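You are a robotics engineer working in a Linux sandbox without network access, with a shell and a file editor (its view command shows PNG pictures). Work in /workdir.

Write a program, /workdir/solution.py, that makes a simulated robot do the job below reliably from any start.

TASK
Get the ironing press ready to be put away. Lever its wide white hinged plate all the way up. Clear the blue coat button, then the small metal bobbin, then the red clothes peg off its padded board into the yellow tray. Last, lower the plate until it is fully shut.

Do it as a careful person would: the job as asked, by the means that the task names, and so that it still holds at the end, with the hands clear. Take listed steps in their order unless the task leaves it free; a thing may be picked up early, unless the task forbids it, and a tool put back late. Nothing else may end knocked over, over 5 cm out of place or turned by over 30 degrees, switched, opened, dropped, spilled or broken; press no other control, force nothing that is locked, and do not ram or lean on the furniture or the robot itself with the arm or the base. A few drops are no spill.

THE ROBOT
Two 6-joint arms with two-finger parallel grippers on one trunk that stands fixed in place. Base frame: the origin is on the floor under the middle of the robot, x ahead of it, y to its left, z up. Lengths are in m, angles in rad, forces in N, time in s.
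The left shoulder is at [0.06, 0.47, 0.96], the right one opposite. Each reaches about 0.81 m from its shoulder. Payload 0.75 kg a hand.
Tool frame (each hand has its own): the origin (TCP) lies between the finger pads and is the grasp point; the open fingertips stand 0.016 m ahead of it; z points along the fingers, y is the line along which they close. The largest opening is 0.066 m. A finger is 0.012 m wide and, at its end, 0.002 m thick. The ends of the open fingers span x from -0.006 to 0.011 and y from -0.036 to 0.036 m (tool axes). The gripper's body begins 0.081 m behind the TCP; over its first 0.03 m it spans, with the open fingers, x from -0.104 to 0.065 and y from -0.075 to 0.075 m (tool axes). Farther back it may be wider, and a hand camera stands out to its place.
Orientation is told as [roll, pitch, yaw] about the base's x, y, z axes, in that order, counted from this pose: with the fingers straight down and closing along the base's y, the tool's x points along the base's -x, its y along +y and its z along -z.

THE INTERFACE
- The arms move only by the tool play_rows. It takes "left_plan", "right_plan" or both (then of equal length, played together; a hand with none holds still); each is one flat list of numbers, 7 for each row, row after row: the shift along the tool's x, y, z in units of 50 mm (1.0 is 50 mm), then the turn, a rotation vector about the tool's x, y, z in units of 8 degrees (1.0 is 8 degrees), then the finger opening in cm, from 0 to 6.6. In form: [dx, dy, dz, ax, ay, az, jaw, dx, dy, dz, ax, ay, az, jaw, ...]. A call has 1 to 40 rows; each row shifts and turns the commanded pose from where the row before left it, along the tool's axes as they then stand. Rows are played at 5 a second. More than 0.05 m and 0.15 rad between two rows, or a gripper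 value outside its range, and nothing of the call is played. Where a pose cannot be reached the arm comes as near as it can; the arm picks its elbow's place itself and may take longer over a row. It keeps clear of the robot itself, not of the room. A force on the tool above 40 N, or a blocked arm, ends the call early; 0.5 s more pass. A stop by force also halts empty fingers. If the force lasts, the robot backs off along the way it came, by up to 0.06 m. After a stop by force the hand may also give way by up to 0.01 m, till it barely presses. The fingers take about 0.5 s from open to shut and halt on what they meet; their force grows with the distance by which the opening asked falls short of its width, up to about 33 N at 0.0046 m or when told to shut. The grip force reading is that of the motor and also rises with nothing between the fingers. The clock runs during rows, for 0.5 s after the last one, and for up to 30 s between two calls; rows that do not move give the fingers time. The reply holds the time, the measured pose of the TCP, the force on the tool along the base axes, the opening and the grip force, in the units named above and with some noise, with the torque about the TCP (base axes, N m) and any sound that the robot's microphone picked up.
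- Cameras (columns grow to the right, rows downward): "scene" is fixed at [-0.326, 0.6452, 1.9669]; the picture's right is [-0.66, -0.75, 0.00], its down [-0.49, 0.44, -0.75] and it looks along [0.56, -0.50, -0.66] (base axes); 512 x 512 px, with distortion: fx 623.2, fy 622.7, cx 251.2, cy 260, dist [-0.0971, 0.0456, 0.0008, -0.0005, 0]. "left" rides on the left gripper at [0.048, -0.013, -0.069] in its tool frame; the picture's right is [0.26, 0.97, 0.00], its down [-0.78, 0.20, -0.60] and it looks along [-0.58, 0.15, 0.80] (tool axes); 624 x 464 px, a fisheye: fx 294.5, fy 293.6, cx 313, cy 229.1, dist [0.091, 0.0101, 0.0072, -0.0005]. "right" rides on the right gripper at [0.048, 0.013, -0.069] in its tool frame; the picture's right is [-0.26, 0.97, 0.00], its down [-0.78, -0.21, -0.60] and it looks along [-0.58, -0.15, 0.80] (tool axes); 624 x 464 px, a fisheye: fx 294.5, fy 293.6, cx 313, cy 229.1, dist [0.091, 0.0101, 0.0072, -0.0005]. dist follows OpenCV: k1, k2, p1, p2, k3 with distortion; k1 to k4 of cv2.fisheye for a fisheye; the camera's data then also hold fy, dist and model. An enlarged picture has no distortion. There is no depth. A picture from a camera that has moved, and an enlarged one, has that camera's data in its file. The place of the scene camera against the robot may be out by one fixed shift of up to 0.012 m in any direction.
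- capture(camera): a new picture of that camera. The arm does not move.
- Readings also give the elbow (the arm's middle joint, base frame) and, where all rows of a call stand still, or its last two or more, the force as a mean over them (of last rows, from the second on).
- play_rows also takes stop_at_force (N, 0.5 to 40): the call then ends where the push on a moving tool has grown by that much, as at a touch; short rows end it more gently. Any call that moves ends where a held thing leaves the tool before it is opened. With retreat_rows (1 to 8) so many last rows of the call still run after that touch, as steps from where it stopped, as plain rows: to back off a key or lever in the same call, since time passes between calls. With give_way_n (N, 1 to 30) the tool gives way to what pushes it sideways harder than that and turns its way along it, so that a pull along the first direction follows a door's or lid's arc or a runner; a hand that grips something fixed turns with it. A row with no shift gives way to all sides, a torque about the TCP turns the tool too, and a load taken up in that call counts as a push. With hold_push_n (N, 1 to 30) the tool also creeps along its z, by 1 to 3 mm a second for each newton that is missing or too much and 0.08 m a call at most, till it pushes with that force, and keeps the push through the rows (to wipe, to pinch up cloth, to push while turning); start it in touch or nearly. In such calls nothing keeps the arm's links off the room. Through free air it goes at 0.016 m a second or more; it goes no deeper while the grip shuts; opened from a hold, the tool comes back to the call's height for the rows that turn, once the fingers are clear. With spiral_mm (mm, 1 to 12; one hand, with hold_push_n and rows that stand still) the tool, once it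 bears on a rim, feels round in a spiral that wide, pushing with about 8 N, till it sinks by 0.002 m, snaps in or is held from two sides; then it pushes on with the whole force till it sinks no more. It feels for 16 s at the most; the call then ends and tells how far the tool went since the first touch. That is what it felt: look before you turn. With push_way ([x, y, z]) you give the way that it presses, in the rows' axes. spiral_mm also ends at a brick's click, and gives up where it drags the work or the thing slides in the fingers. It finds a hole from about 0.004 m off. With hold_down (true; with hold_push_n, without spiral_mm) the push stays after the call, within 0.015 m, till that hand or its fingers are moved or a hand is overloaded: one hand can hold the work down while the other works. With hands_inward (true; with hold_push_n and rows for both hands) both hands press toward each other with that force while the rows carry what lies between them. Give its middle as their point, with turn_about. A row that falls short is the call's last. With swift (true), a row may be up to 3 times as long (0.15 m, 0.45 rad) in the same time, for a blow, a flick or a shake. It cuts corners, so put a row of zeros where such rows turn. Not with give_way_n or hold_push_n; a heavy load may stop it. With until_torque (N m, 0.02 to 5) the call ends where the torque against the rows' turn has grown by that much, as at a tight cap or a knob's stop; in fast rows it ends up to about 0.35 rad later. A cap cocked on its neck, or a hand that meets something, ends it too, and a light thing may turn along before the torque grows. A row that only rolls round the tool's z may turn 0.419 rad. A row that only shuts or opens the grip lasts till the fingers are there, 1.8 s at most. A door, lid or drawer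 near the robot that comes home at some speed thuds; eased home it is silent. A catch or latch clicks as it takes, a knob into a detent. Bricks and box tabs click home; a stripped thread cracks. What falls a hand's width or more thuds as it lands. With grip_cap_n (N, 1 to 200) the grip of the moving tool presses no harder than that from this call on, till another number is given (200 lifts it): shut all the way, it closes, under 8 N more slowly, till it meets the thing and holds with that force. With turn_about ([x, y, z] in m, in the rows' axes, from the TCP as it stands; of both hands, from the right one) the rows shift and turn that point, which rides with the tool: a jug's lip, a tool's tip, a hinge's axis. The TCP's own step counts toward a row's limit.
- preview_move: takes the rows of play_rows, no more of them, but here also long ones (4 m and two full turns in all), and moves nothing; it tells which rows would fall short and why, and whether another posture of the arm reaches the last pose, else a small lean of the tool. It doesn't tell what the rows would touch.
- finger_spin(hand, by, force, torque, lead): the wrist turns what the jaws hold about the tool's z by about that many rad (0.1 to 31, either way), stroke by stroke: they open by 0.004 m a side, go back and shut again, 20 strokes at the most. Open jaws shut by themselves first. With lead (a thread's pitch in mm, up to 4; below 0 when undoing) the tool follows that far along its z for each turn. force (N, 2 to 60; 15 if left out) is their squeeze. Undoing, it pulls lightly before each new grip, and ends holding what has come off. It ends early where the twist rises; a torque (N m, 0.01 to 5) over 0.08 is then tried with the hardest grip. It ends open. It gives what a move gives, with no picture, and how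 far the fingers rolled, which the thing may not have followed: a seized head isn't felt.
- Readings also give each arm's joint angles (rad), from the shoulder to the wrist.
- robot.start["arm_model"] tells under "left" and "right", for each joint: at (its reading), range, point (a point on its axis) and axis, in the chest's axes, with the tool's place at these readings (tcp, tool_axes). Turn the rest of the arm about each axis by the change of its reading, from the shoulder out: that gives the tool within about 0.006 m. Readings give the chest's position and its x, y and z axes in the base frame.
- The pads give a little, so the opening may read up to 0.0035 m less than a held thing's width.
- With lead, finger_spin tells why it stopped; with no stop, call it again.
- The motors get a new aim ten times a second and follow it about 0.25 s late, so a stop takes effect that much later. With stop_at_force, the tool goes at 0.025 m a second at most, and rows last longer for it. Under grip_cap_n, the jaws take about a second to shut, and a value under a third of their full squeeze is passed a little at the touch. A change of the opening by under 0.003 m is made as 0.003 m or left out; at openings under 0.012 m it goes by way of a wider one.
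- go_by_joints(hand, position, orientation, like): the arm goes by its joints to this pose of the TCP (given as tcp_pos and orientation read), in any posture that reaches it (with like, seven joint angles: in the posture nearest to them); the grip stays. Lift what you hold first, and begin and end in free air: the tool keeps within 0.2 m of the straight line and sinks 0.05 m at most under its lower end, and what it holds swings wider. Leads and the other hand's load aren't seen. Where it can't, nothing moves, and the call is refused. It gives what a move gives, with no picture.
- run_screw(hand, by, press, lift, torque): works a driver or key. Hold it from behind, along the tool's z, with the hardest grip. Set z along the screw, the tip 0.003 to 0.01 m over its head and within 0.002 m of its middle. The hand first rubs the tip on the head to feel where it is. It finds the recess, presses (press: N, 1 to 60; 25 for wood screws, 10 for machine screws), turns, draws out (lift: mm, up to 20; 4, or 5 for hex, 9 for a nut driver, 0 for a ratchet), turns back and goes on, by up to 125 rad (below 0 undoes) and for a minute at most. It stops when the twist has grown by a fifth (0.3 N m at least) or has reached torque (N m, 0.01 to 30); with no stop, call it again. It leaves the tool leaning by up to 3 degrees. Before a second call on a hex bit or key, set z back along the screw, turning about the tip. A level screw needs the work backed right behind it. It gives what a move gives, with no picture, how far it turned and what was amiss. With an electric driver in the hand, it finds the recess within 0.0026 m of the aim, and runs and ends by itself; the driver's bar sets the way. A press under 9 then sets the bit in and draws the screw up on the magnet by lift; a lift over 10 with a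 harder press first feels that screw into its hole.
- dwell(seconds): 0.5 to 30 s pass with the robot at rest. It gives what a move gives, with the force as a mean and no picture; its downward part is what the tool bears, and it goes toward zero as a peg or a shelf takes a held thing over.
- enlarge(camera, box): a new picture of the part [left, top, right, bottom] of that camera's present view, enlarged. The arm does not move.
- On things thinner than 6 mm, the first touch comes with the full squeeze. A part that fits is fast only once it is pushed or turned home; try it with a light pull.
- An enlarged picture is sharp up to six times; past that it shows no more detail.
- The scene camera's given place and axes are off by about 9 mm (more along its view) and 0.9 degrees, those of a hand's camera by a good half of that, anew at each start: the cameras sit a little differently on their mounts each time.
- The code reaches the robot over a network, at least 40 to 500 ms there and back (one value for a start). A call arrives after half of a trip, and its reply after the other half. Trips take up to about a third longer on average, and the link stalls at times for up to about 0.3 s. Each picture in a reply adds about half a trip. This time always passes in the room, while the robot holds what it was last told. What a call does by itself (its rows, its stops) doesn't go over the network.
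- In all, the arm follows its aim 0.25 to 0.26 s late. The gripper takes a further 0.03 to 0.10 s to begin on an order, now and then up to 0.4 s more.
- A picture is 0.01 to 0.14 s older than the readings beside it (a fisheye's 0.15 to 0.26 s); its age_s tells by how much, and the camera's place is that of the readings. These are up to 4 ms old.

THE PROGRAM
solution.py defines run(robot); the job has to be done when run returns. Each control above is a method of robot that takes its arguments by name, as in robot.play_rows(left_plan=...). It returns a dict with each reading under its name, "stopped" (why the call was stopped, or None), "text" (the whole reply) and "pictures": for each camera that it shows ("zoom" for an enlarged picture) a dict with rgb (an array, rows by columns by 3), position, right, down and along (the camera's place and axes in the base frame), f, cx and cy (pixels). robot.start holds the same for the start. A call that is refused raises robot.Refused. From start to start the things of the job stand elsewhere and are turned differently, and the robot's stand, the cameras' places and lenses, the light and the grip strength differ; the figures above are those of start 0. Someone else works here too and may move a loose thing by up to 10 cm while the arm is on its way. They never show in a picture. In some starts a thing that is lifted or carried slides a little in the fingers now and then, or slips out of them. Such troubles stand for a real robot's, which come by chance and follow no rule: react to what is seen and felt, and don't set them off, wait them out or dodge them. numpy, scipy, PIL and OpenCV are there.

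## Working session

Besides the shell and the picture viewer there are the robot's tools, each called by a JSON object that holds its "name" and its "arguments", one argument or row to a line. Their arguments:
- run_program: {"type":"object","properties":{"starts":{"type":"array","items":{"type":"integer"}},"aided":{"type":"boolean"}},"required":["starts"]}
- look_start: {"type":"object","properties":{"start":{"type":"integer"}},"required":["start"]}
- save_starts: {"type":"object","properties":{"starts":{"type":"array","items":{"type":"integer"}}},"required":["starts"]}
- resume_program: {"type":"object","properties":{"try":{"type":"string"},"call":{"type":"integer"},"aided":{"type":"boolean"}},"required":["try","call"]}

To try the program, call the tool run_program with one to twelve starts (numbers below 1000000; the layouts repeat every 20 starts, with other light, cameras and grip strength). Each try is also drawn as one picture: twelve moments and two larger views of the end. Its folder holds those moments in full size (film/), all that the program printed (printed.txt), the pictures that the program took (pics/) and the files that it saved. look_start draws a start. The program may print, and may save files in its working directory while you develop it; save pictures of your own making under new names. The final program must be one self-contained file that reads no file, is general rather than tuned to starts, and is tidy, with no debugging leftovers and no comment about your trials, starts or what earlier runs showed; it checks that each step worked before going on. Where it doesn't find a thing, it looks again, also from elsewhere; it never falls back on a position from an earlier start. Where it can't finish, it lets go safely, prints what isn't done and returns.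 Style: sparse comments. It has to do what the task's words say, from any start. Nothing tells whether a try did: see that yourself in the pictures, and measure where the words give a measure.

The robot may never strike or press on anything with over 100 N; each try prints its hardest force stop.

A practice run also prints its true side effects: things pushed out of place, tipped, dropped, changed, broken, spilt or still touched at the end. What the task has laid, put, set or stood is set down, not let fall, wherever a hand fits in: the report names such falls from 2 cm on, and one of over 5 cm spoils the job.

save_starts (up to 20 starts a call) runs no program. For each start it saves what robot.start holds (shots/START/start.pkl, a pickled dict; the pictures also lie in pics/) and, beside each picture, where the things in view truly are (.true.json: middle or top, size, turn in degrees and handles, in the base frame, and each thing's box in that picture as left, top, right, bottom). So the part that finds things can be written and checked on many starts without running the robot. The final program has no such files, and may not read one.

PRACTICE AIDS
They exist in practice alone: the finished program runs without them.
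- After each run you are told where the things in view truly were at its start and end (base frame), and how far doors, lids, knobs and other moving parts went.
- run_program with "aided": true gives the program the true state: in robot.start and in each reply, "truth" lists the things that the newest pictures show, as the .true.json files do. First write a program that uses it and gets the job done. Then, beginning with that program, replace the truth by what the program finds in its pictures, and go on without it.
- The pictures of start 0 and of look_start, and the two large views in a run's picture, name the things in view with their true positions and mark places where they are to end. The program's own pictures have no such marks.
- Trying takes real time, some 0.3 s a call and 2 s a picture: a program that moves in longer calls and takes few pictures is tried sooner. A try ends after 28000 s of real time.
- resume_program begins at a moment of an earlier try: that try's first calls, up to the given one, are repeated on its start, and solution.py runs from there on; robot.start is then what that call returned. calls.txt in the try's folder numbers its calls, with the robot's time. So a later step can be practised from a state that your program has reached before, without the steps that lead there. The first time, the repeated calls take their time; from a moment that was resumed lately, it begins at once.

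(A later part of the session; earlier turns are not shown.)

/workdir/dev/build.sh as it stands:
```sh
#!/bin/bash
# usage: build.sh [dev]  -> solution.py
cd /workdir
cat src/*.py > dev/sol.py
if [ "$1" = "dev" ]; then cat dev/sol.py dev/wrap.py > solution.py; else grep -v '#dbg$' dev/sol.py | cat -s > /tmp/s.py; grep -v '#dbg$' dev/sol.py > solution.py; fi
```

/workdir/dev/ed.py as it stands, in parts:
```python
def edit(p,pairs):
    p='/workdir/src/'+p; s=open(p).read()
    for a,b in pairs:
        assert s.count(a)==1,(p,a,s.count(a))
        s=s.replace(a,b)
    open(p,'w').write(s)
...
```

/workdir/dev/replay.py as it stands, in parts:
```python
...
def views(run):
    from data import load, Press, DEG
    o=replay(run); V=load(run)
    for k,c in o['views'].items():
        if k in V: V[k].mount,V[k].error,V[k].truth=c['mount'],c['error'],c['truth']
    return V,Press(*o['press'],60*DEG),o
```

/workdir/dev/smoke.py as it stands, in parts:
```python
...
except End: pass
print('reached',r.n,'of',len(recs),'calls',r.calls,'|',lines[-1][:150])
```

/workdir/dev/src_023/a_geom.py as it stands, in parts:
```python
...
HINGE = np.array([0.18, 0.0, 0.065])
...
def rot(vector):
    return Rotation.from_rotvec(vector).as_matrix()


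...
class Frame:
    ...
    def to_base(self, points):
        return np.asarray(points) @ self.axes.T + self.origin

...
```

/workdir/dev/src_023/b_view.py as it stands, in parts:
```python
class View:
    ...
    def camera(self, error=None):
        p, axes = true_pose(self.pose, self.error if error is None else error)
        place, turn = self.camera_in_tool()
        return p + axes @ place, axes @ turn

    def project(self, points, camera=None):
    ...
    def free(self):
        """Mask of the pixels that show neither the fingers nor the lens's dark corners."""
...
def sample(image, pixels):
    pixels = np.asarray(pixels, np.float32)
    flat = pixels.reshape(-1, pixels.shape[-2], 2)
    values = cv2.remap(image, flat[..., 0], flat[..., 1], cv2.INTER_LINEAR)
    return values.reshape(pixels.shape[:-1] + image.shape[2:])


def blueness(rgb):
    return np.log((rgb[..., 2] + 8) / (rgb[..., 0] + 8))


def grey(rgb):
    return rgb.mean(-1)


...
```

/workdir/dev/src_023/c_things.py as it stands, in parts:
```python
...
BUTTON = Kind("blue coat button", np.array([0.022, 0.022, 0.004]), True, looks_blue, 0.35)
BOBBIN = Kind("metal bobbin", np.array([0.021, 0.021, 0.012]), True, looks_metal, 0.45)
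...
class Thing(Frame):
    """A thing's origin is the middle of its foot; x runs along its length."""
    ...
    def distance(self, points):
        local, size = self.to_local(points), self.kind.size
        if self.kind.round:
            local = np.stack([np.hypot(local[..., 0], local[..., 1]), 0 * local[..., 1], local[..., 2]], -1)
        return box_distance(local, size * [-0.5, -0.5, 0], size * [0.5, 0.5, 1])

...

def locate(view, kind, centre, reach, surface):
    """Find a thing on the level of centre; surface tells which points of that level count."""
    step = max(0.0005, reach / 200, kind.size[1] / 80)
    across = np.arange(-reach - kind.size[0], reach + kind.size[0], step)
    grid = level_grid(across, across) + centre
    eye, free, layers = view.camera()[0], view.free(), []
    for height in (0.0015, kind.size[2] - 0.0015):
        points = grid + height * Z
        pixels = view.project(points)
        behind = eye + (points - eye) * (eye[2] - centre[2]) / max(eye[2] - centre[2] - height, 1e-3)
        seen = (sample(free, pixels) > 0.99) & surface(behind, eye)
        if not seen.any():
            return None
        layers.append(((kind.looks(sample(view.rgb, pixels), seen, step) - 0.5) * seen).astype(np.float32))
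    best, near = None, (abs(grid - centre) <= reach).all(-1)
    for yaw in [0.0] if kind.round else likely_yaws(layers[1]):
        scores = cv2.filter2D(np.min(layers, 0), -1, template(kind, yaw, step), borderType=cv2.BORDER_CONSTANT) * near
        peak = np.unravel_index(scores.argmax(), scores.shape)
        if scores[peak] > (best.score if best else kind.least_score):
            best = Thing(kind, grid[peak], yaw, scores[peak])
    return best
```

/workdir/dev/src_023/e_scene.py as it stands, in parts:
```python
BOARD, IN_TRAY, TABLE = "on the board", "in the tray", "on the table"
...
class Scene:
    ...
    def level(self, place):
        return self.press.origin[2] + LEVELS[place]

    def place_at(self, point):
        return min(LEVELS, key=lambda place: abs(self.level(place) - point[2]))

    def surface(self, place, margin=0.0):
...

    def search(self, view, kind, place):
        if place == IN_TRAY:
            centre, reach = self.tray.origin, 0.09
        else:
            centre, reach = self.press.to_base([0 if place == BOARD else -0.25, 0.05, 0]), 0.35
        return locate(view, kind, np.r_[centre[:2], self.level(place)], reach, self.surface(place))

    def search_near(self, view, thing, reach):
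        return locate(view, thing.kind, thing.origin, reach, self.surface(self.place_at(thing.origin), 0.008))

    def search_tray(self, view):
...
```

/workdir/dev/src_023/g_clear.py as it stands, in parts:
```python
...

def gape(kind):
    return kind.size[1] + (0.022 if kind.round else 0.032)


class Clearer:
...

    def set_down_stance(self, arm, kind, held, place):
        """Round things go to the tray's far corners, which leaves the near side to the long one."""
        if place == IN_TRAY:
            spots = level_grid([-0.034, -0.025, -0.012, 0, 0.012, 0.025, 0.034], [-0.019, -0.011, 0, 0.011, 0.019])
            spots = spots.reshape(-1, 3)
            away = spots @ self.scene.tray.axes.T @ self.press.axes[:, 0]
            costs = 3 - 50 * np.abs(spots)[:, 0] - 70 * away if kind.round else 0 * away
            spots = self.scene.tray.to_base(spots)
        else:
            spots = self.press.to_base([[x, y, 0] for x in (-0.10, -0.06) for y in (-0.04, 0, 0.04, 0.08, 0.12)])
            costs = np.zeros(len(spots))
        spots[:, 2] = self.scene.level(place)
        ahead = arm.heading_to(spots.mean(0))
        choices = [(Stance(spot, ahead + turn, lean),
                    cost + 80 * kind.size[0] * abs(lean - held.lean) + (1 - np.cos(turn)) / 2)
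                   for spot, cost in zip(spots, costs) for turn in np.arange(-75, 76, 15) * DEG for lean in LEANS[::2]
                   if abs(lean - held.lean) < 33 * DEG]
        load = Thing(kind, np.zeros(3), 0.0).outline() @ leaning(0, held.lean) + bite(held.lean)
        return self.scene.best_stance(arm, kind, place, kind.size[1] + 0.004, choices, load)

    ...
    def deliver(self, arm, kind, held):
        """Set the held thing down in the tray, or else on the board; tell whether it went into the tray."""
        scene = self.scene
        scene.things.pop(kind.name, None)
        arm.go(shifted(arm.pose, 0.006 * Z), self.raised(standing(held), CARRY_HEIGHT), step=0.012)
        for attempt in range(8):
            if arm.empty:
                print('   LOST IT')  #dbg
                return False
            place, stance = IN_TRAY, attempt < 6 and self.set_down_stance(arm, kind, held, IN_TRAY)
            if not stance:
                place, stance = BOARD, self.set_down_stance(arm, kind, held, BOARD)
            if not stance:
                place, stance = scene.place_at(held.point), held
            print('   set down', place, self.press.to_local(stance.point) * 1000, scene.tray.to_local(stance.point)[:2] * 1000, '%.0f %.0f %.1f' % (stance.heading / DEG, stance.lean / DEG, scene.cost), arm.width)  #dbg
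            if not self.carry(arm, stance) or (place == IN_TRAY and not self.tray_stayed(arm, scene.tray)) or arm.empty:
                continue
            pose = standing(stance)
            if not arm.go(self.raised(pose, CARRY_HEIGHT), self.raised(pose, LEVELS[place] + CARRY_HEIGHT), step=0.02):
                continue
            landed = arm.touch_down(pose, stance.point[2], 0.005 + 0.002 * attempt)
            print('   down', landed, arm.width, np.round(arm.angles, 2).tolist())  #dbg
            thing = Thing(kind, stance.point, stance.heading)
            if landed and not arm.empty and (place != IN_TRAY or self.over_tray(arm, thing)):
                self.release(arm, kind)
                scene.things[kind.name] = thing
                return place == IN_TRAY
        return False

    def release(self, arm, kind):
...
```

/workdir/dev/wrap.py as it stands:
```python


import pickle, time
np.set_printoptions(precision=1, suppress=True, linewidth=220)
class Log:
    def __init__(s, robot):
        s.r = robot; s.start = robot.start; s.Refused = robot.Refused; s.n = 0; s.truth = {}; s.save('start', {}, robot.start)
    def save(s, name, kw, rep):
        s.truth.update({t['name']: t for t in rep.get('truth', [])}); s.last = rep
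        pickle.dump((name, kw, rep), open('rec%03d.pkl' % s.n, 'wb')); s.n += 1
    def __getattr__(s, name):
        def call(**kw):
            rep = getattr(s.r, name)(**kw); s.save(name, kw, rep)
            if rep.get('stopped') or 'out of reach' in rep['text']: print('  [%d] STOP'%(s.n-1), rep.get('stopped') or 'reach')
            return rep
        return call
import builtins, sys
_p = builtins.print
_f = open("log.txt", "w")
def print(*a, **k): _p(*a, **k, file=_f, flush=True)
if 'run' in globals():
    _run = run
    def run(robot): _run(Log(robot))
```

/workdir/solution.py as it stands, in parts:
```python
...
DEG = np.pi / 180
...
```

View /tmp/m45.png

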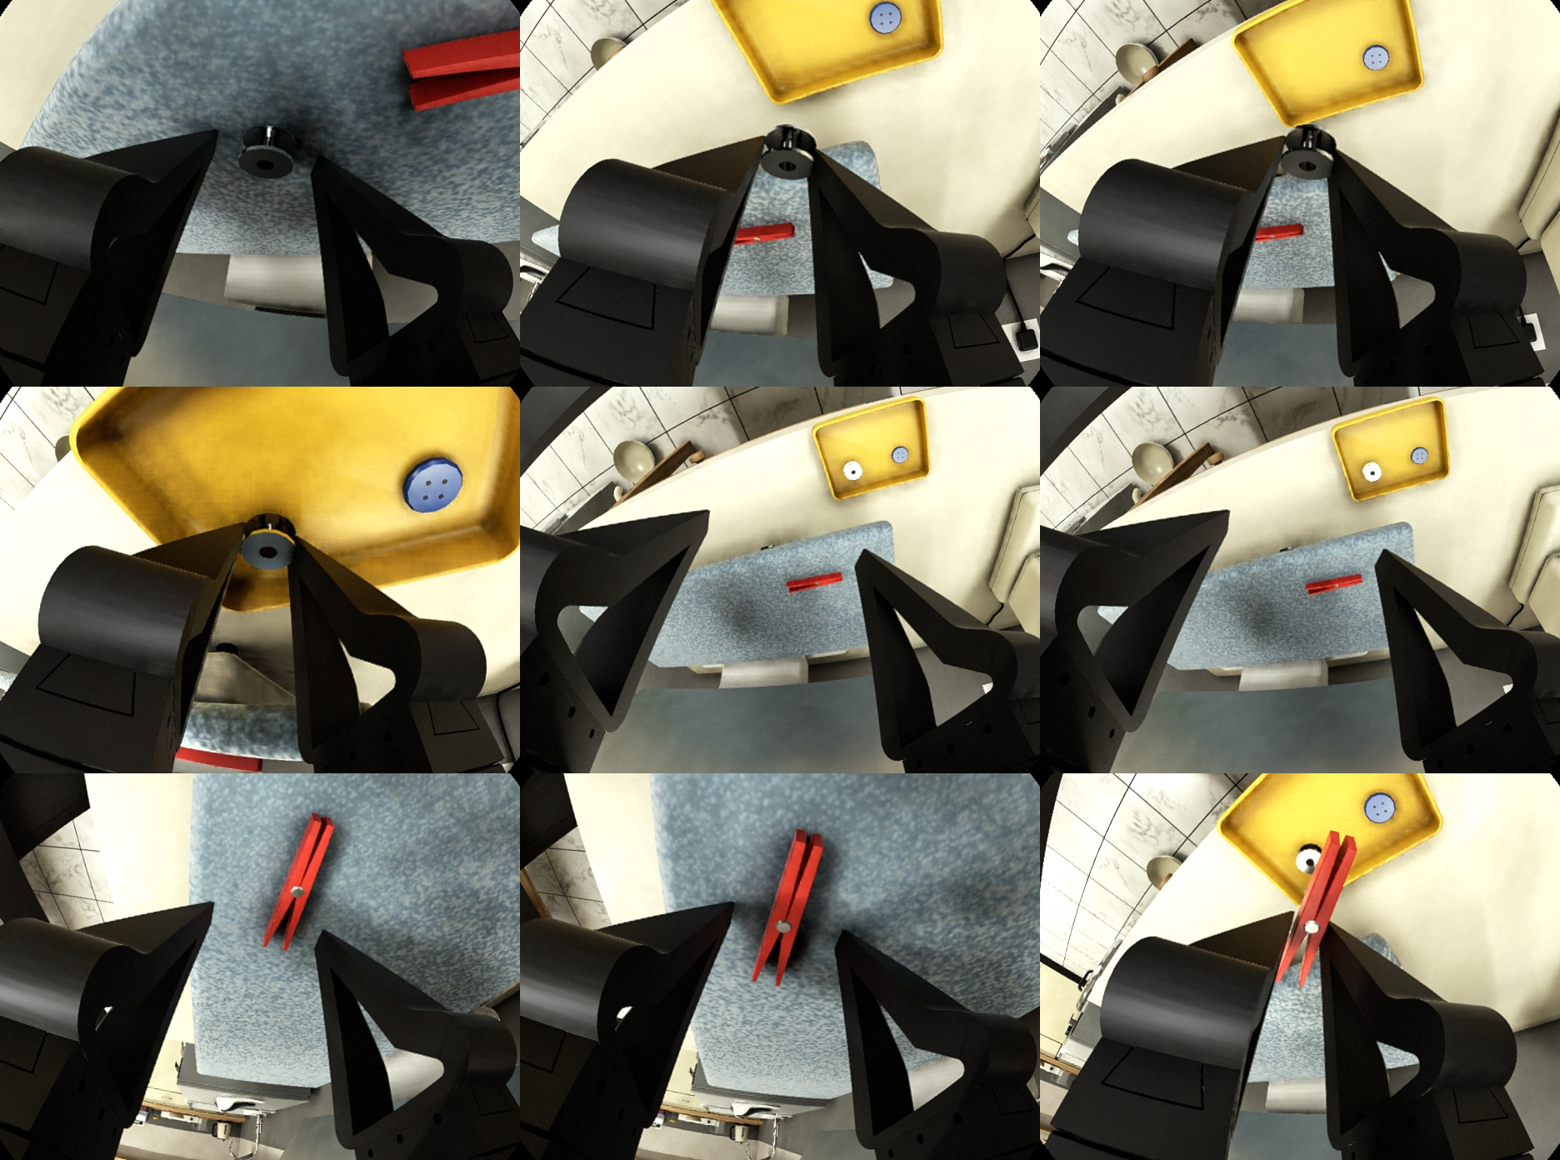

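```bash
cd /workdir; bash dev/build.sh dev; cd dev; python smoke.py 021_start14
```

```text
reached 153 of 154 calls 137 | Done: the button, the bobbin and the peg are in the tray, and the press is shut.
```

{"name": "run_program", "arguments": {
  "starts": [45],
  "aided": true
}}

```text
start 45: the program ran to its end; ended at 279 s after 168 calls; force stops 1, the hardest at 40 N; side effects: none; picture: runs/024_start45/film.png
truly, at the start (base frame, m): ironing press plate middle [0.59, -0.09, 0.998], turned to 25.0 degrees (shut 0.0, open 60.0); coat button middle [0.52, -0.07, 0.887], turned 90.0 degrees; battery tray middle [0.374, 0.211, 0.811], turned -88.0 degrees; empty bobbin middle [0.51, 0.01, 0.891], turned 90.0 degrees; clothes peg middle [0.495, 0.1, 0.89], turned 90.0 degrees; sewing machine stitch dial middle [0.548, 0.48, 1.0], turned to 0.0 degrees (shut 0.0, open 180.0); red thread spool middle [0.64, 0.48, 1.106], turned 90.0 degrees; sewing machine handwheel middle [0.62, 0.418, 1.02], turned to 0.0 degrees (shut 0.0, open 360.0); sewing machine run switch middle [0.547, 0.48, 0.905], turned to -0.0 degrees (shut 0.0, open 50.0); bobbin winder spindle middle [0.63, 0.6, 1.083], turned to 0.0 degrees (shut 0.0, open 360.0); sewing machine winder switch middle [0.62, 0.66, 1.093], turned to -0.0 degrees (shut 0.0, open 50.0); sewing machine middle [0.595, 0.66, 0.97], turned -90.0 degrees
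truly, at the end (base frame, m): ironing press plate middle [0.586, -0.09, 0.921], turned to -0.0 degrees (shut 0.0, open 60.0); coat button middle [0.39, 0.245, 0.806], turned 175.0 degrees; battery tray middle [0.376, 0.214, 0.811], turned -88.0 degrees; empty bobbin middle [0.391, 0.185, 0.81], turned 96.0 degrees; clothes peg middle [0.379, 0.202, 0.819], turned 128.0 degrees
truly, parts that move: ironing press plate turns from 0 (shut) to 60 (open) degrees: 25 at the start, -0 to 60 on the way, -0 at the end; sewing machine stitch dial turns from 0 (shut) to 180 (open) degrees: 0 at the start, 0 to 0 on the way, 0 at the end; sewing machine handwheel turns from 0 (shut) to 360 (open) degrees: 0 at the start, 0 to 0 on the way, 0 at the end; sewing machine run switch turns from 0 (shut) to 50 (open) degrees: -0 at the start, -0 to -0 on the way, -0 at the end; bobbin winder spindle turns from 0 (shut) to 360 (open) degrees: 0 at the start, 0 to 0 on the way, 0 at the end; sewing machine winder switch turns from 0 (shut) to 50 (open) degrees: -0 at the start, -0 to -0 on the way, -0 at the end; ironing press heating shoe turns from -2 (shut) to 2 (open) degrees: 0.7 at the start, -0 to 1.2 on the way, -0 at the end; ironing press heat dial turns from 0 (shut) to 180 (open) degrees: 0 at the start, 0 to 0 on the way, 0 at the end
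```

```bash
cd /workdir; grep -n -A200 "view (" runs/024_start45/log.txt | grep -v "touch\|down held\|press [0-9]" | cut -c1-170 | sed -n 1,110p
```

```text
39:   view (-0.26, 0.22, 0.16) (np.int64(45), np.float64(0.8051767635630185))
40-      tray [-205.6  301.6  -85. ] 90.0 deg score 0.64 seen 1.00
41-      blue coat button [-57.6  15.5   0. ] 0.94 on the board yaw 0 true [-60.  20.   2.]
42-      metal bobbin [-66.6  96.6   0. ] 0.83 on the board yaw 0 true [-70. 100.   6.]
43-      red clothes peg [-82.5 189.6   0. ] 0.73 on the board yaw 88 true [-85. 190.   5.]
44-blue coat button left -50 48 1.6
45-   hover (np.int64(24), np.float64(1.0064531031467778)) [0.88, 0.85, 0.9, -0.03, 0.53, 0.04]
46-      blue coat button [-57.2  21.    0. ] 0.90 on the board yaw 0 true [-60.  20.   2.]
48-      blue coat button [-58.2  21.    0. ] 0.85 on the board yaw 0 true [-60.  20.   2.]
49-      blue coat button [-58.2  21.    0. ] 0.85 on the board yaw 0 true [-60.  20.   2.]
50-   landed: along -2.3 across -1.0 miss [ 1.2 -1.1  0. ]
52-      blue coat button [-58.2  20.5   0. ] 0.85 on the board yaw 0 true [-60.  20.   2.]
53-      blue coat button [-58.2  20.5   0. ] 0.85 on the board yaw 0 true [-60.  20.   2.]
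54-   landed: along 0.8 across -0.6 miss [-0.1  0.5  0. ]
55-   width 0.0203
56-   set down in the tray [-187.2  335.9  -81. ] [ 34. -19.] 36 32 1.3 0.0203
57-      tray [-205.1  302.1  -85. ] -88.6 deg score 0.50 seen 0.61
58-      tray [-205.1  302.8  -85. ] 90.0 deg score 0.48 seen 0.89
60-   down True 0.0206 [0.87, 0.42, 1.97, -0.76, 0.87, 2.04]
61-   yellow 0.99 of 31
62:   view (-0.26, 0.22, 0.16) (np.int64(49), np.float64(0.5011718171162871))
63-      tray [-203.3  301.1  -85. ] 90.0 deg score 0.52 seen 1.00
64-      blue coat button None None true [-190.  332.  -79.]
65-      metal bobbin [-67.4  99.6   0. ] 0.78 on the board yaw 0 true [-70. 100.   6.]
66-      red clothes peg [-83.5 190.8   0. ] 0.70 on the board yaw 88 true [-85. 190.   5.]
67:   view (-0.2, 0.1, 0.14) (np.int64(82), np.float64(0.49377315962947343))
68-      tray [-205.1  302.8  -85. ] -88.6 deg score 0.52 seen 0.68
69-      blue coat button [-190.7  334.1  -81. ] 0.81 in the tray yaw 0 true [-190.  332.  -79.]
70-      metal bobbin [-67.4 101.3   0. ] 0.85 on the board yaw 0 true [-70. 100.   6.]
71-      red clothes peg [-84.5 191.5   0. ] 0.60 on the board yaw 90 true [-85. 190.   5.]
72:   view (-0.26, 0.22, 0.16) (np.int64(52), np.float64(0.3070043055679806))
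73-      tray [-203.3  301.6  -85. ] 90.0 deg score 0.63 seen 1.00
74-      blue coat button None None true [-190.  332.  -79.]
75-      metal bobbin [-66.9  99.1   0. ] 0.84 on the board yaw 0 true [-70. 100.   6.]
76-      red clothes peg [-84.  190.3   0. ] 0.70 on the board yaw 90 true [-85. 190.   5.]
77-metal bobbin left -46 28 0.6
78-   hover (np.int64(22), np.float64(0.7848346921143242)) [0.8, 0.77, 0.89, 0.0, 0.98, 0.0]
79-      metal bobbin [-67.4  99.6   0. ] 0.75 on the board yaw 0 true [-70. 100.   6.]
81-      metal bobbin [-68.9  99.5   0. ] 0.52 on the board yaw 0 true [-70. 100.   6.]
82-      metal bobbin [-68.9  99.5   0. ] 0.52 on the board yaw 0 true [-70. 100.   6.]
83-   landed: along -1.4 across 0.4 miss [-0.8 -1.3  0. ]
84-   width 0.0199
85-   set down in the tray [-183.7  268.   -81. ] [-34. -19.] -39 16 0.8 0.0199
86-      tray [-203.4  302.9  -85. ] 90.0 deg score 0.43 seen 0.52
87-      tray [-204.6  301.6  -85. ] -90.0 deg score 0.51 seen 0.83
89-   down True 0.0199 [0.72, 0.39, 1.92, -0.02, 0.55, 0.07]
90-   yellow 0.99 of 27
91:   view (-0.26, 0.22, 0.16) (np.int64(53), np.float64(0.7164057394737217))
92-      tray [-202.9  305.1  -85. ] 90.0 deg score 0.58 seen 1.00
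93-      blue coat button None None true [-189.  335.  -79.]
94-      metal bobbin [-190.9  335.8  -81. ] 0.93 in the tray yaw 0 true [-186.  275.  -75.]
95-      red clothes peg [-85.  189.8   0. ] 0.68 on the board yaw -90 true [-85. 190.   5.]
96:   view (-0.26, 0.22, 0.16) (np.int64(50), np.float64(0.4747633675548889))
97-      tray [-201.6  305.1  -85. ] 90.0 deg score 0.47 seen 1.00
98-      blue coat button None None true [-189.  335.  -79.]
99-      metal bobbin [-190.7  335.8  -81. ] 0.93 in the tray yaw 0 true [-186.  275.  -75.]
100-      red clothes peg [-84.  190.3   0. ] 0.69 on the board yaw 90 true [-85. 190.   5.]
101-red clothes peg left 270 12 0.6
102-   hover (np.int64(39), np.float64(0.5216021530740881)) [0.67, 0.68, 0.98, 0.17, 1.34, -0.93]
103-      red clothes peg [-85.  190.3   0. ] 0.61 on the board yaw 88 true [-85. 190.   5.]
105-      red clothes peg [-85.5 190.3   0. ] 0.54 on the board yaw 88 true [-85. 190.   5.]
106-      red clothes peg [-85.5 190.3   0. ] 0.54 on the board yaw 88 true [-85. 190.   5.]
107-   landed: along -0.3 across -1.6 miss [ 1.1 -0.3  0. ]
108-   width 0.0133
109-   set down in the tray [-201.4  293.1  -81. ] [-12.  -0.] -53 16 0.5 0.0133
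110-      tray [-203.4  303.4  -85. ] 90.0 deg score 0.51 seen 0.82
112-   down False 0.0133 [0.66, 0.31, 2.04, 0.16, 0.5, -0.38]
113-   set down in the tray [-203.1  291.4  -81. ] [-12.  -0.] -54 16 0.5 0.0133
114-      tray [-203.9  303.9  -85. ] -88.7 deg score 0.48 seen 0.79
116-   down True 0.0133 [0.67, 0.31, 2.04, 0.15, 0.5, -0.38]
117-   yellow 0.96 of 23
118-  [135] STOP reach
119:   view (-0.26, 0.22, 0.16) (np.int64(37), np.float64(0.7298740949415082))
120-      tray [-203.4  305.1  -85. ] 90.0 deg score 0.50 seen 1.00
121-      blue coat button None None true [-190.  335.  -79.]
122-      metal bobbin [-191.9  335.8  -81. ] 0.93 in the tray yaw 0 true [-189.  275.  -75.]
123-      red clothes peg [-197.7  294.2  -81. ] 0.48 in the tray yaw -44 true [-201.  292.  -66.]
124:   view (-0.26, 0.22, 0.16) (np.int64(37), np.float64(0.6103024144747934))
125-      tray [-203.4  305.1  -85. ] -88.6 deg score 0.50 seen 1.00
126-      blue coat button None None true [-190.  335.  -79.]
127-      metal bobbin [-191.9  335.8  -81. ] 0.93 in the tray yaw 0 true [-189.  275.  -75.]
128-      red clothes peg [-197.7  294.7  -81. ] 0.53 in the tray yaw -44 true [-201.  292.  -66.]
129:   view (-0.2, 0.1, 0.14) (np.int64(51), np.float64(0.37895912235010343))
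130-      tray [-203.4  306.9  -85. ] -88.2 deg score 0.41 seen 0.81
131-      blue coat button [-191.   338.1  -81. ] 0.83 in the tray yaw 0 true [-190.  335.  -79.]
132-      metal bobbin None None true [-189.  275.  -75.]
133-      red clothes peg [-196.8  300.   -81. ] 0.66 in the tray yaw -38 true [-201.  292.  -66.]
134:   view (-0.26, 0.22, 0.16) (np.int64(38), np.float64(0.6967822061777528))
135-      tray [-203.4  304.6  -85. ] -88.9 deg score 0.50 seen 1.00
136-      blue coat button None None true [-190.  335.  -79.]
137-      metal bobbin [-191.9  335.3  -81. ] 0.93 in the tray yaw 0 true [-189.  275.  -75.]
138-      red clothes peg [-197.7  293.7  -81. ] 0.53 in the tray yaw -45 true [-201.  292.  -66.]
139-grip 0.67 held 60.7 true 59.7 F [-7 -7  0] w 0.0143 1.26 bz 0.806
140-   look: expected 60.0 seen 60.4 true 59.7 tipped 0.02 score 1.47
141-   shift [ 0.5 64.3 -2.5]
150-relaxed held 1.0 true -0.0 F [-14 -13   4] w 0.0129 1.99 bz 0.806
151-left held 2.8 true -0.0 F [ 6 13 -8] w 0.05 2.06 bz 0.806
152-   look: expected 1.0 seen 1.0 true -0.0 tipped -0.44 score 1.26
153-Done: the button, the bobbin and the peg are in the tray, and the press is shut.
```

```bash
cd /workdir; for d in runs/021_* runs/022_* runs/024_*; do echo $d btnNone $(grep -c "blue coat button None" $d/log.txt) btn $(grep -c "blue coat button \[.*in the tray" $d/log.txt) bobNone $(grep -c "metal bobbin None" $d/log.txt) bob $(grep -c "metal bobbin \[.*in the tray" $d/log.txt); done; cat dev/replay.py; cat dev/data.py
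```

```text
runs/021_start14 btnNone 0 btn 7 bobNone 0 bob 5
runs/021_start2 btnNone 0 btn 8 bobNone 0 bob 5
runs/021_start5 btnNone 0 btn 8 bobNone 0 bob 6
runs/021_start8 btnNone 1 btn 7 bobNone 0 bob 5
runs/022_start24 btnNone 0 btn 7 bobNone 0 bob 5
runs/022_start26 btnNone 0 btn 7 bobNone 0 bob 5
runs/022_start29 btnNone 0 btn 8 bobNone 1 bob 5
runs/022_start32 btnNone 0 btn 7 bobNone 0 bob 5
runs/022_start33 btnNone 0 btn 7 bobNone 0 bob 5
runs/022_start36 btnNone 0 btn 7 bobNone 0 bob 5
runs/024_start45 btnNone 7 btn 2 bobNone 1 bob 5
"""replay.py RUN: re-run the run's own solution.py on its recorded replies; cache every locate call and the arm/press state."""
import sys, glob, pickle, os, builtins, copy, numpy as np
def replay(run):
    fn='/workdir/dev/rp_%s.pkl'%run
    if os.path.exists(fn): return pickle.load(open(fn,'rb'))
    d='/workdir/runs/'+run; recs=[pickle.load(open(f,'rb')) for f in sorted(glob.glob(d+'/rec*.pkl'))]
    src=open(d+'/solution.py').read().split('import pickle, time')[0]; g={'print':lambda *a,**k:None,'__name__':'m'}; exec(src,g)
    out=dict(views={},state={},finds=[])
    class R:
        Refused=RuntimeError
        def __init__(s): s.start=recs[0][2]; s.n=0; s.truth={t['name']:t for t in s.start.get('truth',[])}
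        def __getattr__(s,name):
            def call(**kw):
                out['state'][s.n]={a.hand:dict(bias=a.bias.copy(),pose=a.pose,angles=a.angles,mount=a.mount,error=a.error) for a in arms}
                s.n+=1; n,k,r=recs[s.n]; assert n==name,(s.n,n,name); s.truth.update({t['name']:t for t in r.get('truth',[])}); return r
            return call
    r=R(); arms=[]; A=g['Arm']; init=A.__init__; view=A.view; views={}; loc=g['locate']; S=g['Scene']; si=S.__init__; scenes=[]
    def i2(s,*a): init(s,*a); arms.append(s)
    def v2(s,picture=None):
        v=view(s,picture); v.n=r.n if picture is None else s.hand; v.hand=s.hand; v.truth=dict(r.truth); views[v.n]=v; return v
    def s2(s,*a): si(s,*a); scenes.append(s)
    def l2(v,kind,centre,reach,surface):
        t=loc(v,kind,centre,reach,surface); out['finds'].append((v.n,kind.name,centre,reach,t and (t.origin,t.yaw,t.score))); return t
    A.__init__=i2; A.view=v2; g['locate']=l2; S.__init__=s2
    try: g['run'](r)
    except Exception as e: print('replay ended',r.n,repr(e)[:100])
    out['views']={k:dict(hand=v.hand,pose=v.pose,opening=v.opening,mount=v.mount,error=v.error,truth=v.truth) for k,v in views.items()}
    if scenes: out['press']=(scenes[0].press.origin,scenes[0].press.yaw)
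    pickle.dump(out,open(fn,'wb')); return out
def views(run):
    from data import load, Press, DEG
    o=replay(run); V=load(run)
    for k,c in o['views'].items():
        if k in V: V[k].mount,V[k].error,V[k].truth=c['mount'],c['error'],c['truth']
    return V,Press(*o['press'],60*DEG),o
import sys, glob, pickle, time; sys.path.insert(0,'/workdir/dev')
import os; os.system('cat /workdir/src/*.py > /workdir/dev/sol.py')
from sol import *
np.set_printoptions(precision=1, suppress=True, linewidth=200)
def load(run):
    run=glob.glob('/workdir/runs/'+run)[0]; out={}; last=None
    for f in sorted(glob.glob(run+'/rec*.pkl')):
        n,kw,r=pickle.load(open(f,'rb')); i=int(f[-7:-4])
        if 'left_tcp_pos' in r: last=r
        def mk(h,pic):
            v=View(pic,read_pose(last,h),last[h+'_width'],np.zeros(6),np.zeros(6)); v.hand=h; v.truth={t['name']:t for t in r.get('truth',[])}; v.rep=last; return v
        if n=='start':
            out['start']=r
            for h in ('left','right'):
                if h in r['pictures']: out[h]=mk(h,r['pictures'][h])
        elif n in('capture','enlarge') and kw['camera']!='scene': out[i]=mk(kw['camera'],list(r['pictures'].values())[0])
    return out
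def show(ims,cols=3,w=None):
    ims=[np.clip(i,0,255).astype(np.uint8) for i in ims]
    if w: ims=[cv2.resize(i,(w,w*i.shape[0]//i.shape[1]),interpolation=cv2.INTER_AREA) for i in ims]
    H=max(i.shape[0] for i in ims); W=max(i.shape[1] for i in ims)
    ims=[np.pad(i,((0,H-i.shape[0]),(0,W-i.shape[1]),(0,0))) for i in ims]
    while len(ims)%cols: ims.append(np.zeros_like(ims[0]))
    cv2.imwrite('/workdir/pics/v.png',np.vstack([np.hstack(ims[i:i+cols]) for i in range(0,len(ims),cols)])[:,:,::-1])
def dots(im,uv,col=(255,0,255),r=1):
    for u in np.asarray(uv).reshape(-1,2):
        if abs(u).max()<5000: cv2.circle(im,(int(round(u[0]*4)),int(round(u[1]*4))),r*4,col,-1,cv2.LINE_AA,2)
S7=[1,2,3,5,7,8,10,11,14,16,18,19]
```

```bash
cd /workdir/dev; cat > t50.py <<'EOF'
from data import *
from replay import views
from multiprocessing import Pool
import os
def f(run):
    V,press,o=views(run); out=[]
    for k,v in V.items():
        if not isinstance(k,int) or k not in o['views'] or v.hand!='left': continue
        T=v.truth
        if T.get('ironing press plate',{}).get('now',0)<55 or v.opening<0.06: continue
        off=press.to_base(HINGE)-np.array(T['ironing press plate']['pivot'])
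        for name,h in (('coat button',.002),('empty bobbin',.006)):
            if name not in T: continue
            c=np.array(T[name]['centre'])+off+Z*h
            ring=c+0.0055*rot(np.outer(np.arange(0,6.28,.3),Z))@X
            big=c+0.02*rot(np.outer(np.arange(0,6.28,.3),Z))@X
            px=v.project(ring)
            if (sample(v.free(),px)<.99).any() or np.linalg.norm(v.camera()[0]-c)>0.42: continue
            rgb=sample(v.rgb,px); tint=np.log((rgb[:,2]+8)/(rgb[:,1]+8)); b=sample(v.rgb,v.project(big))
            out.append((name,'tray' if c[2]<press.origin[2]-.04 else 'board',run,k,np.median(tint),np.median(blueness(rgb)),np.median(grey(rgb)),np.median(np.log((b[:,2]+8)/(b[:,1]+8))),np.median(blueness(b))))
    return out
runs=[os.path.basename(r) for p in ('021','022','024') for r in sorted(glob.glob('/workdir/runs/%s_*'%p))]
with Pool(4) as P: R=sum(P.map(f,runs),[])
for name in ('coat button','empty bobbin'):
  for pl in ('board','tray'):
    print(name,pl)
    for run in runs:
        a=np.array([r[4:] for r in R if r[:3]==(name,pl,run)])
        if len(a): print('  ',run,len(a),'tint %.2f..%.2f blue %.2f..%.2f grey %.0f..%.0f | bg tint %.2f blue %.2f'%(a[:,0].min(),a[:,0].max(),a[:,1].min(),a[:,1].max(),a[:,2].min(),a[:,2].max(),np.median(a[:,3]),np.median(a[:,4])))
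EOF
timeout 550 python t50.py
```

```text
coat button board
   021_start14 1 tint 0.69..0.69 blue 1.22..1.22 grey 61..61 | bg tint 0.04 blue 0.12
   021_start2 1 tint 0.68..0.68 blue 1.20..1.20 grey 48..48 | bg tint -0.02 blue 0.03
   021_start5 1 tint 0.74..0.74 blue 1.23..1.23 grey 43..43 | bg tint 0.03 blue 0.05
   021_start8 1 tint 0.76..0.76 blue 1.36..1.36 grey 60..60 | bg tint 0.07 blue 0.20
   022_start24 1 tint 0.33..0.33 blue 0.57..0.57 grey 63..63 | bg tint -0.00 blue 0.07
   022_start26 1 tint 0.70..0.70 blue 1.15..1.15 grey 42..42 | bg tint 0.07 blue 0.19
   022_start29 1 tint 0.60..0.60 blue 1.02..1.02 grey 53..53 | bg tint 0.02 blue 0.10
   022_start32 1 tint 0.67..0.67 blue 1.20..1.20 grey 60..60 | bg tint 0.01 blue 0.08
   022_start33 1 tint 0.73..0.73 blue 1.28..1.28 grey 52..52 | bg tint 0.07 blue 0.16
   022_start36 1 tint 0.75..0.75 blue 1.36..1.36 grey 48..48 | bg tint 0.06 blue 0.16
   024_start45 1 tint 0.67..0.67 blue 1.23..1.23 grey 54..54 | bg tint 0.00 blue 0.10
coat button tray
   021_start14 7 tint 0.69..0.73 blue 1.20..1.32 grey 73..82 | bg tint -1.14 blue -1.39
   021_start2 8 tint 0.56..0.60 blue 0.95..1.05 grey 86..96 | bg tint -0.91 blue -1.12
   021_start5 8 tint 0.04..0.28 blue -0.03..0.35 grey 139..161 | bg tint -0.73 blue -0.92
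   021_start8 7 tint 0.71..0.74 blue 1.28..1.38 grey 78..82 | bg tint -1.07 blue -1.24
   022_start24 7 tint -0.24..0.06 blue -0.39..-0.03 grey 77..107 | bg tint -0.85 blue -1.05
   022_start26 7 tint 0.43..0.48 blue 0.62..0.75 grey 88..100 | bg tint -0.84 blue -0.97
   022_start29 8 tint -0.52..0.29 blue -0.66..0.38 grey 85..153 | bg tint -0.87 blue -1.03
   022_start32 7 tint 0.67..0.69 blue 1.22..1.28 grey 76..84 | bg tint -1.12 blue -1.40
   022_start33 7 tint 0.72..0.74 blue 1.19..1.29 grey 63..75 | bg tint -1.10 blue -1.35
   022_start36 7 tint 0.72..0.74 blue 1.33..1.37 grey 70..82 | bg tint -1.10 blue -1.33
   024_start45 9 tint -0.51..-0.04 blue -0.64..-0.06 grey 105..193 | bg tint -0.74 blue -0.97
empty bobbin board
   021_start14 3 tint -0.03..0.01 blue 0.02..0.03 grey 15..20 | bg tint 0.01 blue 0.08
   021_start2 4 tint -0.13..-0.11 blue -0.15..-0.13 grey 18..23 | bg tint 0.00 blue 0.07
   021_start5 3 tint -0.05..-0.01 blue -0.09..-0.05 grey 14..15 | bg tint 0.04 blue 0.07
   021_start8 3 tint 0.03..0.04 blue 0.13..0.16 grey 17..18 | bg tint 0.07 blue 0.18
   022_start24 3 tint -0.05..-0.00 blue -0.00..0.06 grey 30..41 | bg tint 0.01 blue 0.09
   022_start26 3 tint 0.02..0.04 blue 0.17..0.18 grey 9..13 | bg tint 0.07 blue 0.19
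   022_start29 4 tint -0.03..0.03 blue 0.05..0.11 grey 27..33 | bg tint 0.04 blue 0.13
   022_start32 3 tint -0.08..-0.07 blue -0.08..-0.07 grey 20..21 | bg tint 0.01 blue 0.09
   022_start33 3 tint 0.02..0.04 blue 0.09..0.12 grey 15..18 | bg tint 0.06 blue 0.16
   022_start36 3 tint 0.00..0.02 blue 0.08..0.09 grey 17..20 | bg tint 0.04 blue 0.13
   024_start45 4 tint -0.03..-0.02 blue 0.02..0.05 grey 16..25 | bg tint -0.01 blue 0.08
empty bobbin tray
   021_start14 5 tint -0.06..-0.03 blue -0.10..-0.06 grey 65..71 | bg tint -1.20 blue -1.46
   021_start2 5 tint -0.01..0.00 blue -0.00..0.00 grey 254..255 | bg tint -0.92 blue -1.14
   021_start5 6 tint -0.00..0.00 blue -0.02..-0.00 grey 200..230 | bg tint -0.71 blue -0.97
   021_start8 5 tint -0.09..-0.01 blue -0.11..0.00 grey 56..78 | bg tint -1.20 blue -1.46
   022_start24 5 tint -0.30..-0.11 blue -0.43..-0.17 grey 160..200 | bg tint -0.81 blue -0.99
   022_start26 5 tint -0.06..0.00 blue -0.06..0.03 grey 84..139 | bg tint -0.89 blue -1.09
   022_start29 5 tint -0.59..-0.22 blue -0.79..-0.34 grey 120..151 | bg tint -0.89 blue -1.11
   022_start32 5 tint -0.09..-0.05 blue -0.12..-0.06 grey 67..73 | bg tint -1.19 blue -1.49
   022_start33 5 tint -0.25..-0.14 blue -0.38..-0.23 grey 63..74 | bg tint -1.11 blue -1.39
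   022_start36 5 tint -0.04..0.01 blue 0.01..0.05 grey 60..70 | bg tint -1.20 blue -1.46
   024_start45 6 tint -0.50..-0.01 blue -1.13..-0.01 grey 32..248 | bg tint -0.78 blue -1.01
```

```bash
cd /workdir/dev; cat > t51.py <<'EOF'
from data import *
from replay import views
V,press,o=views('024_start45')
ims=[]
for n,name,centre,reach,t in o['finds']:
    if t and name in (BOBBIN.name,BUTTON.name) and reach==0.01 and centre[2]<press.origin[2]-.04:
        v=V[n]; c=t[0]+Z*(0.004); ring=c+0.005*rot(np.outer(np.arange(0,6.28,.3),Z))@X
        rgb=sample(v.rgb,v.project(ring)); print(n,name,np.median(rgb,0),'tint %.2f blue %.2f'%(np.median(np.log((rgb[:,2]+8)/(rgb[:,1]+8))),np.median(blueness(rgb))))
EOF
python t51.py
```

```text
83 blue coat button [ 52.9  91.  167.5] tint 0.58 blue 1.04
110 metal bobbin [172.9 187.5 211. ] tint 0.10 blue 0.18
112 metal bobbin [194.2 210.7 237. ] tint 0.11 blue 0.18
139 metal bobbin [183.1 192.6 207.1] tint 0.07 blue 0.12
141 metal bobbin [198.2 208.7 225. ] tint 0.07 blue 0.11
143 blue coat button [ 52.8  88.3 161.7] tint 0.58 blue 1.03
145 metal bobbin [196.4 207.  222.3] tint 0.07 blue 0.12
```

```bash
cd /workdir/dev; python - <<'EOF'
from ed import *
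edit('c_things.py',[
('''def locate(view, kind, centre, reach, surface):
    """Find a thing on the level of centre; surface tells which points of that level count."""
''','''def locate(view, kind, centre, reach, surface, others=()):
    """Find a thing on the level of centre, apart from the others; surface tells which points of that level count."""
'''),
('''    for yaw in [0.0] if kind.round''','''    for other in others:
        near &= other.distance(grid) > 0.004
    for yaw in [0.0] if kind.round'''),
])
edit('e_scene.py',[
('''    def search(self, view, kind, place):
''','''    def lookalikes(self, kind):
        """Under glare the other things can pass for metal."""
        return [thing for thing in self.things.values() if kind is BOBBIN and thing.kind is not BOBBIN]

    def search(self, view, kind, place):
'''),
('''        return locate(view, kind, np.r_[centre[:2], self.level(place)], reach, self.surface(place))
''','''        centre = np.r_[centre[:2], self.level(place)]
        return locate(view, kind, centre, reach, self.surface(place), self.lookalikes(kind))
'''),
('''        return locate(view, thing.kind, thing.origin, reach, self.surface(self.place_at(thing.origin), 0.008))
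''','''        surface = self.surface(self.place_at(thing.origin), 0.008)
        return locate(view, thing.kind, thing.origin, reach, surface, self.lookalikes(thing.kind))
'''),
])
edit('g_clear.py',[
('''    def set_down_stance(self, arm, kind, held, place):
''','''    def set_down_stance(self, arm, kind, held, place, blocked):
'''),
('''        load = Thing(kind, np.zeros(3), 0.0)''','''        choices = [(stance, cost + 1.5 * sum(alike(stance, other) for other in blocked)) for stance, cost in choices]
        load = Thing(kind, np.zeros(3), 0.0)'''),
('''def gape(kind):''','''def alike(a, b):
    return np.linalg.norm(a.point - b.point) < 0.015 and abs(a.heading - b.heading) < 20 * DEG


def gape(kind):'''),
('''        scene = self.scene
        scene.things.pop''','''        scene, blocked = self.scene, []
        scene.things.pop'''),
("self.set_down_stance(arm, kind, held, IN_TRAY)","self.set_down_stance(arm, kind, held, IN_TRAY, blocked)"),
("self.set_down_stance(arm, kind, held, BOARD)","self.set_down_stance(arm, kind, held, BOARD, blocked)"),
('''                return place == IN_TRAY
''','''                return place == IN_TRAY
            blocked.append(stance)
'''),
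])
EOF
sed -i 's/def l2(v,kind,centre,reach,surface):/def l2(v,kind,centre,reach,*surface):/; s/t=loc(v,kind,centre,reach,surface)/t=loc(v,kind,centre,reach,*surface)/' replay.py
cd ..; bash dev/build.sh; python dev/lint.py; cd dev; python smoke.py 021_start14 ../solution.py; sed -i "s/^print('reached'/if os.environ.get('V'): print('\\\\n'.join(lines))\nprint('reached'/" smoke.py; V=1 python smoke.py 024_start45 | grep "metal bobbin\|set down" | cut -c1-150 | head -30
```

```text
unused ['run']
double blanks [] lines 1387
long []
dbg []
reached 153 of 154 calls 137 | Done: the button, the bobbin and the peg are in the tray, and the press is shut.
      metal bobbin [-66.58920425  96.57255498   0.        ] 0.83 on the board yaw 0 true [-70. 100.   6.]
   set down in the tray [-187.18749944  335.90496449  -81.        ] [ 34. -19.] 36 32 1.3 0.0203
      metal bobbin [-67.39246434  99.55873536   0.        ] 0.78 on the board yaw 0 true [-70. 100.   6.]
      metal bobbin [-67.42360199 101.30845832   0.        ] 0.85 on the board yaw 0 true [-70. 100.   6.]
      metal bobbin [-66.88364702  99.06771098   0.        ] 0.84 on the board yaw 0 true [-70. 100.   6.]
metal bobbin left -46 28 0.6
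      metal bobbin [-67.39246434  99.55873536   0.        ] 0.75 on the board yaw 0 true [-70. 100.   6.]
      metal bobbin [-68.89222688  99.53204594   0.        ] 0.52 on the board yaw 0 true [-70. 100.   6.]
      metal bobbin [-68.89222688  99.53204594   0.        ] 0.52 on the board yaw 0 true [-70. 100.   6.]
   set down in the tray [-183.72793565  267.95576348  -81.        ] [-34. -19.] -39 16 0.8 0.0199
      metal bobbin [-183.88807211  276.95433872  -81.        ] 0.81 in the tray yaw 0 true [-186.  275.  -75.]
      metal bobbin [-183.63811169  276.95878695  -81.        ] 0.81 in the tray yaw 0 true [-186.  275.  -75.]
   set down in the tray [-220.6394323   304.80483286  -81.        ] [-4.21884749e-15  1.90000000e+01] -83 8 2.1 0.0133
   set down in the tray [-214.14576879  291.16821546  -81.        ] [-12.  11.] -84 8 2.3 0.0133
   set down in the tray [-203.36102545  303.36203813  -81.        ] [0. 0.] -9 8 2.3 0.0658
   set down in the tray [-214.26479627  315.49663037  -81.        ] [12. 11.] -54 8 3.6 0.0658
   set down in the tray [-212.66374194  291.48129596  -81.        ] [-12.  11.] -84 8 3.7 0.0658
   set down in the tray [-220.6394323   304.80483286  -81.        ] [-4.21884749e-15  1.90000000e+01] -83 8 3.6 0.0658
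   set down on the board [-100.  120.    0.] [-186.92210727  -99.58211278] -50 16 1.0 0.0658
   set down on the board [-100.  120.    0.] [-186.92210727  -99.58211278] -20 24 1.4 0.0658
      metal bobbin [-231.99167926  282.34928814  -81.        ] 0.56 in the tray yaw 0 true [-189.  275.  -75.]
      metal bobbin [-231.99167926  282.34928814  -81.        ] 0.56 in the tray yaw 0 true [-189.  275.  -75.]
      metal bobbin [-231.99167926  282.34928814  -81.        ] 0.56 in the tray yaw 0 true [-189.  275.  -75.]
      metal bobbin [-231.99167926  282.34928814  -81.        ] 0.56 in the tray yaw 0 true [-189.  275.  -75.]
      metal bobbin [-231.99167926  282.34928814  -81.        ] 0.56 in the tray yaw 0 true [-189.  275.  -75.]
      metal bobbin None None true [-70. 100.   6.]
      metal bobbin [-232.24608792  282.59480033  -81.        ] 0.56 in the tray yaw 0 true [-189.  275.  -75.]
      metal bobbin [-232.24608792  282.59480033  -81.        ] 0.56 in the tray yaw 0 true [-189.  275.  -75.]
      metal bobbin None None true [-189.  275.  -75.]
      metal bobbin None None true [-189.  275.  -75.]
```

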